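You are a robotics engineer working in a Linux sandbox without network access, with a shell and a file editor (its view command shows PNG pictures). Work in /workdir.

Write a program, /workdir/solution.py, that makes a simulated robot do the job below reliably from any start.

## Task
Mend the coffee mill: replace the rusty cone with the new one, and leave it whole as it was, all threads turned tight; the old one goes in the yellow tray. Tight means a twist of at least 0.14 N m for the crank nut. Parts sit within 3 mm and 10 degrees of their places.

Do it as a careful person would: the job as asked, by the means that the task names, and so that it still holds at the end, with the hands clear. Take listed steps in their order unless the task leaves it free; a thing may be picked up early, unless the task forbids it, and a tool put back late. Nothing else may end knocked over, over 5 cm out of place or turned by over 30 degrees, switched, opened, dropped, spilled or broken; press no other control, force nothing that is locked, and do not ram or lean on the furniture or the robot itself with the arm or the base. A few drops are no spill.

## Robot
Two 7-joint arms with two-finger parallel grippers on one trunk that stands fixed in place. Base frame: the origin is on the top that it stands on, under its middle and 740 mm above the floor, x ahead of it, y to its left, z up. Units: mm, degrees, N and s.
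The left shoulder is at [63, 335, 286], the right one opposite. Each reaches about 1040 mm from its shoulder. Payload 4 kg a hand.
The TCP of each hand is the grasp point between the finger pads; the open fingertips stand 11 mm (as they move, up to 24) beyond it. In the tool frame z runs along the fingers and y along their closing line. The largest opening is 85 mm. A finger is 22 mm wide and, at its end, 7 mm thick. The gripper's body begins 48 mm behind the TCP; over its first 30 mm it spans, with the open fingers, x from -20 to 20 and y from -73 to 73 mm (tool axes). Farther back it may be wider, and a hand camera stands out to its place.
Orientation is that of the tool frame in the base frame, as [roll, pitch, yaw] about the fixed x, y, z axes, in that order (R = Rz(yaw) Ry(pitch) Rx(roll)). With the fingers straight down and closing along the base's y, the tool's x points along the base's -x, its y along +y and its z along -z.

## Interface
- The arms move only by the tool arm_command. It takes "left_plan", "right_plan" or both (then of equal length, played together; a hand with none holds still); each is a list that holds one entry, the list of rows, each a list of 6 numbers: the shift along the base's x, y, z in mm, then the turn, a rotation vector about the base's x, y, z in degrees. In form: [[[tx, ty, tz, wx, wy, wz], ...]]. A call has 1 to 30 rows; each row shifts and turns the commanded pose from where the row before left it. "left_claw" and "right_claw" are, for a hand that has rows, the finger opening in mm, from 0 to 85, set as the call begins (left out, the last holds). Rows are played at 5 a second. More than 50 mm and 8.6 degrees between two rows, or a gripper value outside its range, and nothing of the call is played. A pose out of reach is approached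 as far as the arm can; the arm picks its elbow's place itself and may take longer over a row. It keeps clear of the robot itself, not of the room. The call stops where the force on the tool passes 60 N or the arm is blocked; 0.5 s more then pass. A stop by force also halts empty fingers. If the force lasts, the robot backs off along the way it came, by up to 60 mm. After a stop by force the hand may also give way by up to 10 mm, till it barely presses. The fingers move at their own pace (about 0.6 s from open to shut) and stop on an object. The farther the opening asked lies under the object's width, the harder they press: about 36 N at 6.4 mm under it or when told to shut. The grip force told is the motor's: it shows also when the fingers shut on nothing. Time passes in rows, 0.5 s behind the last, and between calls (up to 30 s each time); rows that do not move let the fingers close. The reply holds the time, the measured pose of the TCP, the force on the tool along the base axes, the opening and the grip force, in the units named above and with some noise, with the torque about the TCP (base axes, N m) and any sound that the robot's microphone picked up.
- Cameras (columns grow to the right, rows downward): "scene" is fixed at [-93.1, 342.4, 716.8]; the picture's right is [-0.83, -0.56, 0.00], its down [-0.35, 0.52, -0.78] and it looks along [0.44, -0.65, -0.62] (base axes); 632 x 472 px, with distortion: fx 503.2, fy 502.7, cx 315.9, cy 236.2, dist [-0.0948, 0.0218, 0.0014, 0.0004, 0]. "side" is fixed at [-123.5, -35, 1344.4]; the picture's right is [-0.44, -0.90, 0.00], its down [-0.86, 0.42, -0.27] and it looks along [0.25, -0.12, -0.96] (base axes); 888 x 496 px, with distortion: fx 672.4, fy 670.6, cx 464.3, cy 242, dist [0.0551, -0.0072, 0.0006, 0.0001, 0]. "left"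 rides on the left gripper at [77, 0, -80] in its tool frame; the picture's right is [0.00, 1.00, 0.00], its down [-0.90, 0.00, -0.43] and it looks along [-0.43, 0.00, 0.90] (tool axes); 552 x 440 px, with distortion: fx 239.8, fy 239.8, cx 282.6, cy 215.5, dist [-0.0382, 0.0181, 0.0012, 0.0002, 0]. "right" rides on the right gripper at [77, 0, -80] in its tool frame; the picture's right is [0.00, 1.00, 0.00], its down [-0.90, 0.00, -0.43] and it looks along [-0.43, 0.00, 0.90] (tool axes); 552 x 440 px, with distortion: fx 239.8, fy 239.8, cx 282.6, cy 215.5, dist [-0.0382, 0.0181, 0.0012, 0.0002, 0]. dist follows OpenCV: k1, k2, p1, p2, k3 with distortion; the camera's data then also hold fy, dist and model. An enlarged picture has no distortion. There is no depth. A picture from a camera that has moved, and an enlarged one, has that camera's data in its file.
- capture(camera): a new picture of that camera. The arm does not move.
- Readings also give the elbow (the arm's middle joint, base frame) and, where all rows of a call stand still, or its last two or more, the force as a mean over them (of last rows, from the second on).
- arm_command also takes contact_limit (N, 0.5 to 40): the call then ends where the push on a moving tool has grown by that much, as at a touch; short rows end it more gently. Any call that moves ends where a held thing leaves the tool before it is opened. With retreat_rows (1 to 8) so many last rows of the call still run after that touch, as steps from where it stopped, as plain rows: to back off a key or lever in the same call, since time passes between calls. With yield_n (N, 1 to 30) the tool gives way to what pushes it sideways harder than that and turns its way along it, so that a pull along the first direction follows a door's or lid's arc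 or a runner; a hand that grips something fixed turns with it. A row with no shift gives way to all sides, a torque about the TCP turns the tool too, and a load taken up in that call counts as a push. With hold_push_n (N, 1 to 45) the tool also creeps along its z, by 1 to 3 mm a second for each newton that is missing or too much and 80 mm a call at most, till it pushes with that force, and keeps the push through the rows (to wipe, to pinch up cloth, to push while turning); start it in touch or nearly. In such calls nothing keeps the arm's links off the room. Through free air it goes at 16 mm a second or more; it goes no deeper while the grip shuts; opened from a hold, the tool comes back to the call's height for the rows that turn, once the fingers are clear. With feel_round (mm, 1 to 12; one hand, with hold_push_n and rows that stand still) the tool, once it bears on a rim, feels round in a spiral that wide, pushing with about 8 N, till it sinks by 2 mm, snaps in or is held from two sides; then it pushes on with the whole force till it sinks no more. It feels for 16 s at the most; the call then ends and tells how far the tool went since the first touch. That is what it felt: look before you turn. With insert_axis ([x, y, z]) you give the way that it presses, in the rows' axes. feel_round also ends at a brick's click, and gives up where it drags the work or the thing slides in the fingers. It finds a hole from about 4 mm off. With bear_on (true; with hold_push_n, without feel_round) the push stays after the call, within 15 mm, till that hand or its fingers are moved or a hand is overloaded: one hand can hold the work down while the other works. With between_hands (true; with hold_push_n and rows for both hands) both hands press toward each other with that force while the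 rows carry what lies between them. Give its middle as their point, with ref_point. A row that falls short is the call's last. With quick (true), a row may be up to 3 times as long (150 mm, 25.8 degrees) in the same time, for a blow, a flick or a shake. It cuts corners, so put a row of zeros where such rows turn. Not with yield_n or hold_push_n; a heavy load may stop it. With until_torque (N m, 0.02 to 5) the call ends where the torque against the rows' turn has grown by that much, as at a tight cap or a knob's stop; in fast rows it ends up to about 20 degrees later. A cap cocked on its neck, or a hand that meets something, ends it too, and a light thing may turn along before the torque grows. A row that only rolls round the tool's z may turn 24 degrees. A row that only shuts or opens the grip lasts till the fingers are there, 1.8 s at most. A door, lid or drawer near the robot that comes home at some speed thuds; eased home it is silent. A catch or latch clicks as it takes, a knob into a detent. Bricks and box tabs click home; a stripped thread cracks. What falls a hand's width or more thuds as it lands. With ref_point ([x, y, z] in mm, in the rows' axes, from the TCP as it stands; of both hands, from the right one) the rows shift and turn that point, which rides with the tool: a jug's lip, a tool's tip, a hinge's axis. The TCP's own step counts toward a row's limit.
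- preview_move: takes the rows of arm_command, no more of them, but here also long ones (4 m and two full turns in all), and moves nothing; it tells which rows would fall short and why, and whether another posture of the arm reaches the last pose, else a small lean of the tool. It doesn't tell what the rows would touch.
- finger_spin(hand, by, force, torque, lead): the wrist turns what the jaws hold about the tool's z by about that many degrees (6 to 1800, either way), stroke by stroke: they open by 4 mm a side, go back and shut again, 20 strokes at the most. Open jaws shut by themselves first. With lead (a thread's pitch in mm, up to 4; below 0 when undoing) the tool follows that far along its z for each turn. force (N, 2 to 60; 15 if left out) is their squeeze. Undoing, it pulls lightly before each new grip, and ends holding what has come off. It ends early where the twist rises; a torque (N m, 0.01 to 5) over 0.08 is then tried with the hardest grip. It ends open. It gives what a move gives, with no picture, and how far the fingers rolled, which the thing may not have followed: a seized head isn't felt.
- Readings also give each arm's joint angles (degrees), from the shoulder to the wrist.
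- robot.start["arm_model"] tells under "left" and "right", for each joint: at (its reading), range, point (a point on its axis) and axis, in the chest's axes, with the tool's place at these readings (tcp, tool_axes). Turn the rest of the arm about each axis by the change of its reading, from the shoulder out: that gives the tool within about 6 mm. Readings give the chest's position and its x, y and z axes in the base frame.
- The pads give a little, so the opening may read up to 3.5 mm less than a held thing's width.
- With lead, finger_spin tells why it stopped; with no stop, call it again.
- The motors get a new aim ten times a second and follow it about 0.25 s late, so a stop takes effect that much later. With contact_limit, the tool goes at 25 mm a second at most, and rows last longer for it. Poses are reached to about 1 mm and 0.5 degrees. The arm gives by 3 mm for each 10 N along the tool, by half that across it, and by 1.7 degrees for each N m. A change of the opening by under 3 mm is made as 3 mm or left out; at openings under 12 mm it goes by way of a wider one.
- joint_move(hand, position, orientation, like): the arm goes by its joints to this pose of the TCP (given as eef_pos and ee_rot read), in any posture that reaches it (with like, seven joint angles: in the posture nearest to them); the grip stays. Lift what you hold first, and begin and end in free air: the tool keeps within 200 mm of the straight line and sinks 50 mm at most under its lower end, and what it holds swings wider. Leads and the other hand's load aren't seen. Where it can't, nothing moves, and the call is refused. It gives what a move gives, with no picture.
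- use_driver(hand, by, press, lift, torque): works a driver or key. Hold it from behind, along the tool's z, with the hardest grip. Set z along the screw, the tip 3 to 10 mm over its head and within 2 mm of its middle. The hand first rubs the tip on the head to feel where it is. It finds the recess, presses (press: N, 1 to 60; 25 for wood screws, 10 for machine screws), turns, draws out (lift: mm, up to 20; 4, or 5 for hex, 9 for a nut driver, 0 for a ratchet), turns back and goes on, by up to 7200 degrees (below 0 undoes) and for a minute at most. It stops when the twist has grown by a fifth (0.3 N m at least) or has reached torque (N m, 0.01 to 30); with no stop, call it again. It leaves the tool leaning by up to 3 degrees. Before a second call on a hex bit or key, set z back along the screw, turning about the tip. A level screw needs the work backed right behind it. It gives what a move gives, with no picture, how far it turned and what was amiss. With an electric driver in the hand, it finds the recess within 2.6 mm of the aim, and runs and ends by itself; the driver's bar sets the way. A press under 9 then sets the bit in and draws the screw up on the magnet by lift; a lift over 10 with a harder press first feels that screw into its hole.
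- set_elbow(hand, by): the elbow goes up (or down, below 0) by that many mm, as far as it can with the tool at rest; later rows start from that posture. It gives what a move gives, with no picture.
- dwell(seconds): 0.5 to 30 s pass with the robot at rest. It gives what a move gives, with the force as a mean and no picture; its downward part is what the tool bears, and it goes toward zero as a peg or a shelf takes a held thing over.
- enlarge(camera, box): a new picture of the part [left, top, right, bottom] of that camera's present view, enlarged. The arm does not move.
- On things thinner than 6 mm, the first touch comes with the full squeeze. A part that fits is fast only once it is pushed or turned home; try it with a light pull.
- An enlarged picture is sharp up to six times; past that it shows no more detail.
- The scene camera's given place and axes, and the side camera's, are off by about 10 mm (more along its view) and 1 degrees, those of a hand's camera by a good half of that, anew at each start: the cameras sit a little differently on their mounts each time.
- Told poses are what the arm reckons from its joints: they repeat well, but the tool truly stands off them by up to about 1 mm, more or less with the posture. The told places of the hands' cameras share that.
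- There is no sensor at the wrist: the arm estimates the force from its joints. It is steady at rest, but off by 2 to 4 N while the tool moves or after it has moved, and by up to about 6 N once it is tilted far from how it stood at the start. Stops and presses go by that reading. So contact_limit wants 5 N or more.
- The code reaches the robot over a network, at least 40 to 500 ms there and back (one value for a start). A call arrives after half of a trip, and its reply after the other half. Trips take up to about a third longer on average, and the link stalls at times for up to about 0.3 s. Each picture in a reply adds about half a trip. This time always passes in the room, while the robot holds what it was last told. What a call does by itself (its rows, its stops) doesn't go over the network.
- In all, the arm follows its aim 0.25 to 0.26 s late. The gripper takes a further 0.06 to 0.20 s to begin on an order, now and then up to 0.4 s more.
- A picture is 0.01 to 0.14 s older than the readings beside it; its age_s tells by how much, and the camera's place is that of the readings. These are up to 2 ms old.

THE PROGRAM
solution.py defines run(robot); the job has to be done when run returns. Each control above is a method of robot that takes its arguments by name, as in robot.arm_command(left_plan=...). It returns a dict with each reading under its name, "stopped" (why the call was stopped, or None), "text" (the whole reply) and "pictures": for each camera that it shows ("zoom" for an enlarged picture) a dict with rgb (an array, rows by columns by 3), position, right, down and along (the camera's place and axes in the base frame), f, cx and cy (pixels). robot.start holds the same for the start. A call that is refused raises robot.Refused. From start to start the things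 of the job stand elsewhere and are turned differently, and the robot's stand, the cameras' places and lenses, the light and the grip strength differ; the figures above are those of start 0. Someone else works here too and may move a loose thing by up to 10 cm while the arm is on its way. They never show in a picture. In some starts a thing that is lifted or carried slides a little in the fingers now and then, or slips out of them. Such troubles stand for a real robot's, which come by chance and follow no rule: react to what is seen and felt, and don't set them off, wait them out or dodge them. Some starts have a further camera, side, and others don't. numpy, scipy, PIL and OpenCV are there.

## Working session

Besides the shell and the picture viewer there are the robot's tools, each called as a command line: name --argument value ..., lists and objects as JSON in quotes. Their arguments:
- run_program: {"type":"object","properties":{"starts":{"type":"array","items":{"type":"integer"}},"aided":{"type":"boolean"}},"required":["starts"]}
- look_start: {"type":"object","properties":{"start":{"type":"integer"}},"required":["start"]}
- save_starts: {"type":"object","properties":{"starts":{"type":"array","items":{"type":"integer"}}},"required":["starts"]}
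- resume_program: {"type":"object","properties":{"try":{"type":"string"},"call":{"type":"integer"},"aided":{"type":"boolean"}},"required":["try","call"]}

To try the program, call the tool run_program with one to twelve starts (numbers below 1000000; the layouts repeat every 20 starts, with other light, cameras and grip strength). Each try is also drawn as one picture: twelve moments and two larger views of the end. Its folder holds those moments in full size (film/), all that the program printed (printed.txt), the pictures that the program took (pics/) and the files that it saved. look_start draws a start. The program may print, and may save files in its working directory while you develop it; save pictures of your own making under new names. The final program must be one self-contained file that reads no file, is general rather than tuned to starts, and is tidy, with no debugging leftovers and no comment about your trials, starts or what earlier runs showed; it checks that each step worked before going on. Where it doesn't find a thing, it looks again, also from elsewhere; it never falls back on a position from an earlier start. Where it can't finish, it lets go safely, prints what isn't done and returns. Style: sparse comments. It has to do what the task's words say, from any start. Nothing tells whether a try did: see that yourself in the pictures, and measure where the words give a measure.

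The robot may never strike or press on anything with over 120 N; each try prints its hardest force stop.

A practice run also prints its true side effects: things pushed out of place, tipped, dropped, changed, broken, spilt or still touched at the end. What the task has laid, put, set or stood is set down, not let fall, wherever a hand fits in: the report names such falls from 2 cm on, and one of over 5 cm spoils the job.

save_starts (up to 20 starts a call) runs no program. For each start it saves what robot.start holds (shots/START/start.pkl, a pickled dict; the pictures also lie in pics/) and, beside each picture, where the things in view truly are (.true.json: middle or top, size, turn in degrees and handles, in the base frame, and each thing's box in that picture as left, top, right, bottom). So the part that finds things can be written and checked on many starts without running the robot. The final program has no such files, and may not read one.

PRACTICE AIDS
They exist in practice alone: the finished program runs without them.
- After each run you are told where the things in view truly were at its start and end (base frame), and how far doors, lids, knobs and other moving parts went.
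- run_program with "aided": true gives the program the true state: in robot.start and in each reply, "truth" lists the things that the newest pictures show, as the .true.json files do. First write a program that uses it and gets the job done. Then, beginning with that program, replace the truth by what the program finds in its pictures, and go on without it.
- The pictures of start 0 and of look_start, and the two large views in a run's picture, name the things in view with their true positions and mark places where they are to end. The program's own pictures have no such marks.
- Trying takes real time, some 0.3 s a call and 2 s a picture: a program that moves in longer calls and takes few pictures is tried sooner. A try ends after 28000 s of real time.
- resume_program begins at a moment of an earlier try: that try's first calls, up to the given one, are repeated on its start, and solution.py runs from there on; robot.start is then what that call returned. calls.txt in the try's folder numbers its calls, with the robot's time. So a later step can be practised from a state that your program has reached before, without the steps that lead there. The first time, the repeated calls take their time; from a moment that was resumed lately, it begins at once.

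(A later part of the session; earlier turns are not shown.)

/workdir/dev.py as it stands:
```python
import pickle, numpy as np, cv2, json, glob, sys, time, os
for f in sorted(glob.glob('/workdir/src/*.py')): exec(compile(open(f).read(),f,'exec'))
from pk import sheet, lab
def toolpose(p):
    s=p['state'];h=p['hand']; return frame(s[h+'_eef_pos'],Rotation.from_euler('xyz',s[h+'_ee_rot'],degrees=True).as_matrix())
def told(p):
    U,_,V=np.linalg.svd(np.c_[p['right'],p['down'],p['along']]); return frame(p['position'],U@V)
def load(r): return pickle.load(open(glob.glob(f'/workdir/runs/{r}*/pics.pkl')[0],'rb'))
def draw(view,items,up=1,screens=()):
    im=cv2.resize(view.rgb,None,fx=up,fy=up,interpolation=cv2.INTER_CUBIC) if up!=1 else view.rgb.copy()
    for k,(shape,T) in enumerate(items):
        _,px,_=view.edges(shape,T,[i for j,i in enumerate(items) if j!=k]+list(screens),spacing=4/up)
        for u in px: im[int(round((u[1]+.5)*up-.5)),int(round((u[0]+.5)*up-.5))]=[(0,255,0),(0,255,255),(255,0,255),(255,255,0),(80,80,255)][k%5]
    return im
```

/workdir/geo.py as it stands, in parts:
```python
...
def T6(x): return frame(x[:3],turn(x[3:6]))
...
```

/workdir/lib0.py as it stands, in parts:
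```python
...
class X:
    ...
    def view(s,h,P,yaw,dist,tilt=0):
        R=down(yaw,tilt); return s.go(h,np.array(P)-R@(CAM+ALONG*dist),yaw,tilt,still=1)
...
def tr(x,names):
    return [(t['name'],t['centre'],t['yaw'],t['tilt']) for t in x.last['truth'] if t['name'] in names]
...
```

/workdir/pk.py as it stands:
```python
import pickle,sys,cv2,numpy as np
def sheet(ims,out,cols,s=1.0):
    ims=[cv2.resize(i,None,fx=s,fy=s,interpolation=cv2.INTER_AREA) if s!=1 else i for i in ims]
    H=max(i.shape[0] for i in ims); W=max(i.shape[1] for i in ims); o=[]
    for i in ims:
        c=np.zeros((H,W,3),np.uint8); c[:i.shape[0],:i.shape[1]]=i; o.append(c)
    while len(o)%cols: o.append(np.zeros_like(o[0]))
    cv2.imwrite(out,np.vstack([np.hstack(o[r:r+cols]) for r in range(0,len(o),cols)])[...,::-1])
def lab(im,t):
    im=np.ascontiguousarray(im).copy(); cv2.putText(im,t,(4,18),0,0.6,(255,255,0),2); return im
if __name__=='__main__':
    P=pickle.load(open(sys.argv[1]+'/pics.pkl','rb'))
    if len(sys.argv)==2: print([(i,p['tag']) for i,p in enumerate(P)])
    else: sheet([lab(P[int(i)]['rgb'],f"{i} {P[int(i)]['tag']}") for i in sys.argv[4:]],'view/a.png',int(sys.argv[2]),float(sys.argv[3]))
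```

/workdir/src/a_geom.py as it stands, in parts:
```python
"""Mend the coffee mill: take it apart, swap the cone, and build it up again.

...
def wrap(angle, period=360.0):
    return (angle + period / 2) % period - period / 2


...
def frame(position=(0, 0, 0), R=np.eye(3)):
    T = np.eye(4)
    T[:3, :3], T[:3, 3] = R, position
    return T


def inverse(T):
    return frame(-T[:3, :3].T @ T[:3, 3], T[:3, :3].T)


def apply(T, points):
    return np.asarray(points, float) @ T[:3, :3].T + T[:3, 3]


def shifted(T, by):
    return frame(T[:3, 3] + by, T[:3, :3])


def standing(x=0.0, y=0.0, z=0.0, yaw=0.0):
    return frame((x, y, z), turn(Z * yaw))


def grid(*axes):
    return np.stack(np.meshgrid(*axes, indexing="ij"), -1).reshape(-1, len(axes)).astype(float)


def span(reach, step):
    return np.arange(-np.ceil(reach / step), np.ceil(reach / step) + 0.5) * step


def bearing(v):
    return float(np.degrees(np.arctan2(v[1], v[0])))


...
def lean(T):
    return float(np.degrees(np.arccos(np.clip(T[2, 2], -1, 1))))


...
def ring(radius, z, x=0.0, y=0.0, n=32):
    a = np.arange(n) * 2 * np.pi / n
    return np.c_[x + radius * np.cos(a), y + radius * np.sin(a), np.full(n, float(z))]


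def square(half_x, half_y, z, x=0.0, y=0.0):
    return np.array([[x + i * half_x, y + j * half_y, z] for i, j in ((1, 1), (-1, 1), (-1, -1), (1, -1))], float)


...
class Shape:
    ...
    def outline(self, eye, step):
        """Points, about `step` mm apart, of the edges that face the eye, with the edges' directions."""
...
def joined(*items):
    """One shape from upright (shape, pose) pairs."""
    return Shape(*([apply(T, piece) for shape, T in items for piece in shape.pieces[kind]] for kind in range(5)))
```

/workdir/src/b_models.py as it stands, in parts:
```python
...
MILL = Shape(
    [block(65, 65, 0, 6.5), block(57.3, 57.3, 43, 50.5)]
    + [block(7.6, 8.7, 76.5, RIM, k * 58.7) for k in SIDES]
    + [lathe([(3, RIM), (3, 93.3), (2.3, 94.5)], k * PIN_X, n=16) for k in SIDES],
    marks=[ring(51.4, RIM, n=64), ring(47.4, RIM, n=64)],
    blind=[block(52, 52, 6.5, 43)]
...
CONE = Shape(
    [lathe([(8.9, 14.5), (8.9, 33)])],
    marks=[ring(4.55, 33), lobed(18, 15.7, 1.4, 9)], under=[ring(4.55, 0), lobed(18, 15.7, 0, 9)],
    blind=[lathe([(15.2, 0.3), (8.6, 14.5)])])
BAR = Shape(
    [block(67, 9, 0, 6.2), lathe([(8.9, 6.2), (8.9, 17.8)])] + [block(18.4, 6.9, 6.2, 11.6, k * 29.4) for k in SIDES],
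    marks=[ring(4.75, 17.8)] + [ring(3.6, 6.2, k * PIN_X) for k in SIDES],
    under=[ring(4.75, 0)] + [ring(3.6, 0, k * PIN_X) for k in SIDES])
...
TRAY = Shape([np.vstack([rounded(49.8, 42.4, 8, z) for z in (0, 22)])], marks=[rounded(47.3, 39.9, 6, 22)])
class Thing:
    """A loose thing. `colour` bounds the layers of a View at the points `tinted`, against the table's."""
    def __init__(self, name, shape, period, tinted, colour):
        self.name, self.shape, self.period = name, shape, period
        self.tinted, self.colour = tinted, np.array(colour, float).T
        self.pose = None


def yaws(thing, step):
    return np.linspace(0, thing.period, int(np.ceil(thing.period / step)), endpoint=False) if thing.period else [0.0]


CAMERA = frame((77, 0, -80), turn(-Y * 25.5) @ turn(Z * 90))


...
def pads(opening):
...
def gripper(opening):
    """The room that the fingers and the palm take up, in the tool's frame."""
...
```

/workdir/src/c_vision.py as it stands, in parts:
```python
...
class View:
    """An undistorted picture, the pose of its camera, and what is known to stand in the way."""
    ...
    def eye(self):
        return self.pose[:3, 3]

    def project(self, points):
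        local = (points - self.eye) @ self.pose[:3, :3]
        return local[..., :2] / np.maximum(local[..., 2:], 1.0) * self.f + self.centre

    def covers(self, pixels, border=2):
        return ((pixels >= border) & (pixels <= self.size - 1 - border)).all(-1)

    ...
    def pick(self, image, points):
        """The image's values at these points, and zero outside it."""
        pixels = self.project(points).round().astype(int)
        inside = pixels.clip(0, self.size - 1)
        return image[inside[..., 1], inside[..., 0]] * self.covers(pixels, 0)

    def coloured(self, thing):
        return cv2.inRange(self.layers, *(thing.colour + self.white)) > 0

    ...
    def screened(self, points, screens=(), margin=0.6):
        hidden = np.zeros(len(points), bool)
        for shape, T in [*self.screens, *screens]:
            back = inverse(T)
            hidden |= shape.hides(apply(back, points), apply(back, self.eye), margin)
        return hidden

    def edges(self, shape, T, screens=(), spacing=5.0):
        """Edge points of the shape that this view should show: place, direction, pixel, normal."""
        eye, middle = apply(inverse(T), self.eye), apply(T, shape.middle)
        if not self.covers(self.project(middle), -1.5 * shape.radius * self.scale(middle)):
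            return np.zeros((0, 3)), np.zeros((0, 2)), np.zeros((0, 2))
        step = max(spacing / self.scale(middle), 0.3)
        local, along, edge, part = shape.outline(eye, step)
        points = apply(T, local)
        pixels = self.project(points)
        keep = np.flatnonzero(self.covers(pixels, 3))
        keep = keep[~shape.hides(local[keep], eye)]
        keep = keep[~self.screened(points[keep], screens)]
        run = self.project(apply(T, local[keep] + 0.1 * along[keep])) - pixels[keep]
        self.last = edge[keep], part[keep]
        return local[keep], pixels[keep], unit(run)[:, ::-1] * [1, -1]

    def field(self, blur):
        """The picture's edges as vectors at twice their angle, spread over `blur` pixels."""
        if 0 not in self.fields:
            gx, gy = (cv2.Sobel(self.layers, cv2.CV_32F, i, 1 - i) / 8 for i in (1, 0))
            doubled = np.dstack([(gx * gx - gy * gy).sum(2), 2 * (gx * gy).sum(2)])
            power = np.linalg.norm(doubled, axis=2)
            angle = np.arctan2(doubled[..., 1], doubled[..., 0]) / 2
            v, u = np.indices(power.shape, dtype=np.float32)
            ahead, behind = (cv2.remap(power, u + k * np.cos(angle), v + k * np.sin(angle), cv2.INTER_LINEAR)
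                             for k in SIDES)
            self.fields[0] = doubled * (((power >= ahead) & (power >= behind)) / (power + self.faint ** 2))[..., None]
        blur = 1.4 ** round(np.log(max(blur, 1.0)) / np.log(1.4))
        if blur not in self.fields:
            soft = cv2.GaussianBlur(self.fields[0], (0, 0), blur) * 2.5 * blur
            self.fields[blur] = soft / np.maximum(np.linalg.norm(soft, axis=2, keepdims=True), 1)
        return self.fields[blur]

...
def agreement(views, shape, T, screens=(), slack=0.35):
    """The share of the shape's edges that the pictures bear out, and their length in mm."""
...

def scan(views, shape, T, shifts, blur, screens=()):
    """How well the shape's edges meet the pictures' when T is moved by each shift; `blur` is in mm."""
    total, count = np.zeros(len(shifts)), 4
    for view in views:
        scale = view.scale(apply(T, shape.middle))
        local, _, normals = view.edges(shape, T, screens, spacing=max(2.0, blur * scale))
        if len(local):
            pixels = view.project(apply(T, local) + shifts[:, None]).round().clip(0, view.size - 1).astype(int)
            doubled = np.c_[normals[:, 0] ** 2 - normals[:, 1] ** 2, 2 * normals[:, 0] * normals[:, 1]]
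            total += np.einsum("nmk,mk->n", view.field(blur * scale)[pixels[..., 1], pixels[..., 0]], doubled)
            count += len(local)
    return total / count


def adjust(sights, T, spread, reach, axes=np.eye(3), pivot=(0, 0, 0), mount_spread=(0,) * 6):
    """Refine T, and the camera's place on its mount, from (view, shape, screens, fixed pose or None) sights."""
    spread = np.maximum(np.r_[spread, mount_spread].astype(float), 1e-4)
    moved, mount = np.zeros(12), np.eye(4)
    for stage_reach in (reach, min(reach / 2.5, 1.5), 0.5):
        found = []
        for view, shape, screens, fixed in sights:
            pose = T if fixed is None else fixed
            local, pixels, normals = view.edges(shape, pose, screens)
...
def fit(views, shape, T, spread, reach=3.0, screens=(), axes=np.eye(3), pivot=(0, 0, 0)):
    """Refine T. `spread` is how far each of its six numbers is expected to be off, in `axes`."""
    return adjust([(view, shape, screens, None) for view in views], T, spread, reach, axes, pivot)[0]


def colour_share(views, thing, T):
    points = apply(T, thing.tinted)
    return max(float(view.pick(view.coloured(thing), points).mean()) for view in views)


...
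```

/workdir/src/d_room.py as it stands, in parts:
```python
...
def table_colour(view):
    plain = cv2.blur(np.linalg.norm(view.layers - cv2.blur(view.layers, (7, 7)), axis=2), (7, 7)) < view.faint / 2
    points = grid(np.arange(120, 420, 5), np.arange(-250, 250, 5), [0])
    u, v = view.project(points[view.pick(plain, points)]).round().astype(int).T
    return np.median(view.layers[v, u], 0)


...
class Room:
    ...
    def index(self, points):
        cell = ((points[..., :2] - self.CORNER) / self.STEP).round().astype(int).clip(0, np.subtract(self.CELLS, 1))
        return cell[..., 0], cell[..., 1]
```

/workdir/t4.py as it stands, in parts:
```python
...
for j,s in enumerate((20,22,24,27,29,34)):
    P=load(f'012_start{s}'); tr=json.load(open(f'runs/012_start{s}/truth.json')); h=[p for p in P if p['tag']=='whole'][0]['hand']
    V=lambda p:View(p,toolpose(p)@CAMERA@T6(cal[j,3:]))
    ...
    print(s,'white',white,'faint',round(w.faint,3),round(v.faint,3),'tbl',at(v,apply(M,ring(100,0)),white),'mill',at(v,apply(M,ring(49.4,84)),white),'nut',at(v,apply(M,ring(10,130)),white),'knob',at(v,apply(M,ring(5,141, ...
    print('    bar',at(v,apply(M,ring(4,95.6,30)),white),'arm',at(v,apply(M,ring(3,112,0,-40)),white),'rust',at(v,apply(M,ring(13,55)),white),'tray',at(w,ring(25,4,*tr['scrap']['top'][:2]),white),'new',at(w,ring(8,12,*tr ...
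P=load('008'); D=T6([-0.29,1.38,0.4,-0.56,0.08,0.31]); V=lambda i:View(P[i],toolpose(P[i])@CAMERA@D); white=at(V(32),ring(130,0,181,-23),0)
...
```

View /workdir/view/a.png

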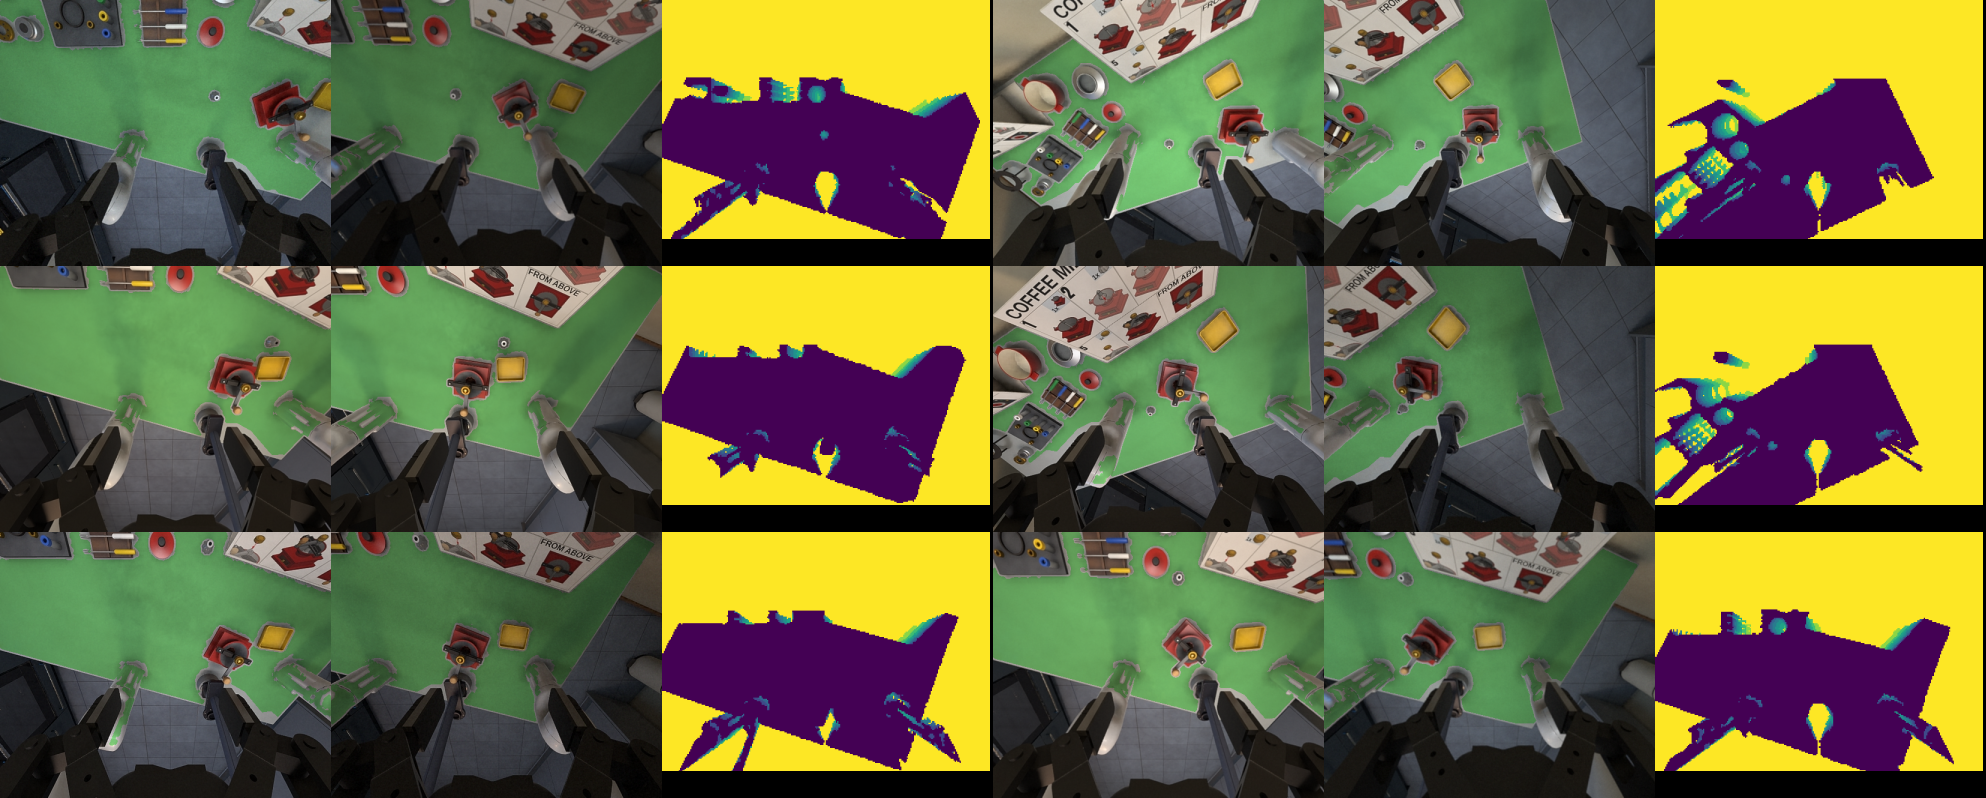

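```bash
cd /workdir && python - <<'E'
s=open('src/c_vision.py').read()
i=s.index('def scan('); j=s.index('def adjust(')
s=s[:i]+'''def scan(view, shape, T, shifts, blur, screens=()):
    """How well the shape's edges meet the picture's when T is moved by each shift; `blur` is in mm."""
    scale = view.scale(apply(T, shape.middle))
    local, _, normals = view.edges(shape, T, screens, spacing=max(2.0, blur * scale), border=-60)
    doubled = np.c_[normals[:, 0] ** 2 - normals[:, 1] ** 2, 2 * normals[:, 0] * normals[:, 1]]
    pixels = view.project(apply(T, local) + shifts[:, None]).round().clip(0, view.size - 1).astype(int)
    whole = len(shape.outline(apply(inverse(T), view.eye), max(2.0 / scale, blur))[0])
    found = view.field(blur * scale)[pixels[..., 1], pixels[..., 0]]
    return np.einsum("nmk,mk->n", found, doubled) / max(len(local), 0.4 * whole)


'''+s[j:]
s=s.replace("def edges(self, shape, T, screens=(), spacing=5.0):","def edges(self, shape, T, screens=(), spacing=5.0, border=3):").replace("self.covers(pixels, 3))","self.covers(pixels, border))")
s=s.replace("-1.5 * shape.radius * self.scale(middle)):","border - 1.5 * shape.radius * self.scale(middle)):")
s=s.replace('''            self.fields[blur] = soft / np.maximum(np.linalg.norm(soft, axis=2, keepdims=True), 1)
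''','''            soft[[0, -1]], soft[:, [0, -1]] = 0, 0
            self.fields[blur] = soft / np.maximum(np.linalg.norm(soft, axis=2, keepdims=True), 1)
''')
i=s.index('def colour_share(')
s=s[:i]+'''def stitch(tiles, whole, zoom=2):
    """One picture from enlarged parts of the same view."""
    size = tuple(zoom * np.array(whole["rgb"].shape[1::-1]))
    f, cx, cy = zoom * whole["f"], zoom * whole["cx"], zoom * whole["cy"]
    rgb = np.zeros((size[1], size[0], 3), np.uint8)
    for tile in [whole, *tiles]:
        k = f / tile["f"]
        warp = np.array([[k, 0, cx - k * tile["cx"]], [0, k, cy - k * tile["cy"]]])
        cv2.warpAffine(np.ascontiguousarray(tile["rgb"]), warp, size, rgb, cv2.INTER_LINEAR, cv2.BORDER_TRANSPARENT)
    return {"rgb": rgb, "f": f, "cx": cx, "cy": cy}


def colour_share(view, thing, T, screens=()):
    points = apply(T, thing.tinted)
    shown = view.covers(view.project(points)) & ~view.screened(points, screens)
    return (view.pick(view.coloured(thing), points[shown]).sum() + 0.5) / (shown.sum() + 1)


def spot(view, thing, cells, rests, blur, screens=(), count=4):
    """The likeliest poses, with their scores, of a thing that rests in one of the given ways on one of the cells."""
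    mask = view.coloured(thing)
    middles = cells + Z * thing.shape.middle[2]
    away = view.pick(cv2.distanceTransform(np.uint8(~mask), cv2.DIST_L2, 3) + 1e-3, middles)
    cells, found = cells[(away > 0) & (away < 1.5 * thing.shape.radius * view.scale(middles.mean(0)))], []
    for rest in rests:
        kept = cells[view.pick(mask, apply(rest, thing.tinted) + cells[:, None]).mean(1) > 0.45]
        patches = np.floor(kept[:, :2] / 70) @ [1000, 1]
        for patch in np.unique(patches):
            places = kept[patches == patch]
            middle = places.mean(0)
            score = scan(view, thing.shape, shifted(rest, middle), places - middle, blur, screens)
            found.append((score.max(), shifted(rest, places[score.argmax()])))
    best = []
    for score, T in sorted(found, key=lambda item: -item[0]):
        if len(best) < count and not any(thing.alike(T, other) for _, other in best):
            best.append((score, T))
    return best
'''
open('src/c_vision.py','w').write(s)
s=open('src/b_models.py').read()
s=s.replace('''        self.pose = None

''','''        self.pose = None

    def alike(self, A, B, shift=10, angle=25):
        """Whether two poses are nearly the same, for all that the thing's shape can tell."""
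        spin = wrap(bearing((inverse(A) @ B)[:, 0]), self.period) if self.period >= 180 else 0
        return (np.linalg.norm(apply(A, self.shape.middle) - apply(B, self.shape.middle)) < shift
                and lean(inverse(A) @ B) < angle and abs(spin) < angle)

''',1)
open('src/b_models.py','w').write(s)
E
cat > t5.py <<'E'
from dev import *
from geo import T6
np.set_printoptions(suppress=True,precision=2,linewidth=200)
def calib(p):
    v=View(p,CAMERA.copy()); s=pads(85.1); d=grid(span(12,1.5),span(12,1.5),span(24,3))
    b=d[scan(v,s,np.eye(4),-d@CAMERA[:3,:3].T,1.2).argmax()]; v.pose=CAMERA@frame(b)
    adjust([(v,s,(),np.eye(4))],np.eye(4),np.zeros(6),2,mount_spread=(3,3,5,.5,.5,.5)); return v.pose
MB=joined((MILL,standing()),(BAR,standing(z=84))); ims=[]
for s in (20,22,24,27,29,34):
    P=load(f'012_start{s}'); tr=json.load(open(f'runs/012_start{s}/truth.json'))
    for h in ('left','right'):
        p=[p for p in P if p['tag']=='wide' and p['hand']==h][0]; big=stitch([q for q in P if q['tag']=='tile' and q['hand']==h],p); m=calib(big); T=toolpose(p); scr=[(gripper(85),T)]
        v=View(p,T@m,scr); v=View(big,T@m,scr,table_colour(v))
        things=[Thing('coffee mill',MB,180,square(48,48,51),[(-2.2,.4),(.35,1.3),(-.15,.25)]),Thing('scrap',TRAY,180,square(25,20,4),[(-1,.6),(.06,.35),(.25,1.1)]),
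          Thing('new cone',CONE,0,ring(11,9,n=6),[(-1.1,.5),(-.08,.08),(-.08,.08)])]
        for t,b in list(zip(things,(3.5,3.5,1.6)))[2:]:
            t0=time.time(); cells=grid(np.arange(-60,640,b*1.2),np.arange(-560,560,b*1.2),[0])
            c=spot(v,t,cells,[standing(yaw=a) for a in yaws(t,6)],b); t1=time.time()-t0
            c=[(sc,fit([v],t.shape,T,(3,3,0,0,0,5))) for sc,T in c]; q=tr[t.name]
            print(s,h,q.get('centre',q.get('top'))[:2],round(t1,1),[(T[:2,3].round().tolist(),round(float(sc),2),round(agreement([v],t.shape,T)[0],2)) for sc,T in c])
        if s==22: ims.append(draw(v,[(CONE,T) for _,T in c]))
sheet(ims,'view/a.png',2,.85)
E
time python t5.py
```

```text
20 left [251.0, 8.0] 1.2 [([252.0, 6.0], 0.45, 0.5), ([448.0, 356.0], 0.45, 0.29), ([467.0, 494.0], 0.44, 0.38), ([514.0, 341.0], 0.31, 0.18)]
20 right [251.0, 8.0] 1.2 [([255.0, 7.0], 0.44, 0.47), ([453.0, -417.0], 0.29, 0.26), ([477.0, -454.0], 0.29, 0.2), ([484.0, -245.0], 0.28, 0.32)]
22 left [38.0, 156.0] 1.1 [([507.0, 443.0], 0.35, 0.25), ([40.0, 155.0], 0.34, 0.42), ([490.0, -5.0], 0.32, 0.27), ([419.0, 183.0], 0.3, 0.31)]
22 right [38.0, 156.0] 1.3 [([486.0, 28.0], 0.4, 0.32), ([495.0, 139.0], 0.33, 0.27), ([40.0, 156.0], 0.33, 0.42), ([-43.0, 87.0], 0.31, 0.0)]
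24 left [319.0, -182.0] 1.1 [([319.0, -182.0], 0.49, 0.5), ([499.0, 464.0], 0.38, 0.29), ([-48.0, 442.0], 0.34, 0.0), ([443.0, -219.0], 0.29, 0.19)]
24 right [319.0, -182.0] 1.2 [([318.0, -182.0], 0.69, 0.61), ([430.0, -303.0], 0.31, 0.38), ([473.0, -437.0], 0.3, 0.23), ([491.0, -285.0], 0.29, 0.31)]
27 left [42.0, 216.0] 1.2 [([41.0, 217.0], 0.35, 0.46), ([503.0, 146.0], 0.33, 0.19), ([464.0, 458.0], 0.33, 0.28), ([509.0, 77.0], 0.32, 0.34)]
27 right [42.0, 216.0] 1.2 [([44.0, 216.0], 0.44, 0.44), ([456.0, 119.0], 0.34, 0.22), ([476.0, 214.0], 0.32, 0.34), ([376.0, 332.0], 0.25, 0.3)]
29 left [489.0, 55.0] 1.2 [([489.0, 56.0], 0.68, 0.52), ([499.0, 519.0], 0.37, 0.22), ([490.0, 497.0], 0.34, 0.24), ([424.0, -251.0], 0.34, 0.25)]
29 right [489.0, 55.0] 1.0 [([491.0, 55.0], 0.52, 0.45), ([471.0, -481.0], 0.29, 0.17), ([479.0, -326.0], 0.29, 0.38), ([458.0, -402.0], 0.29, 0.33)]
34 left [405.0, 122.0] 1.0 [([406.0, 122.0], 0.65, 0.51), ([467.0, 548.0], 0.38, 0.38), ([443.0, 35.0], 0.38, 0.32), ([391.0, -312.0], 0.37, 0.31)]
34 right [405.0, 122.0] 1.0 [([407.0, 127.0], 0.36, 0.31), ([503.0, -19.0], 0.34, 0.27), ([425.0, -335.0], 0.3, 0.24), ([445.0, -257.0], 0.28, 0.31)]
real	0m19.005s
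user	0m19.795s
sys	0m0.856s
```

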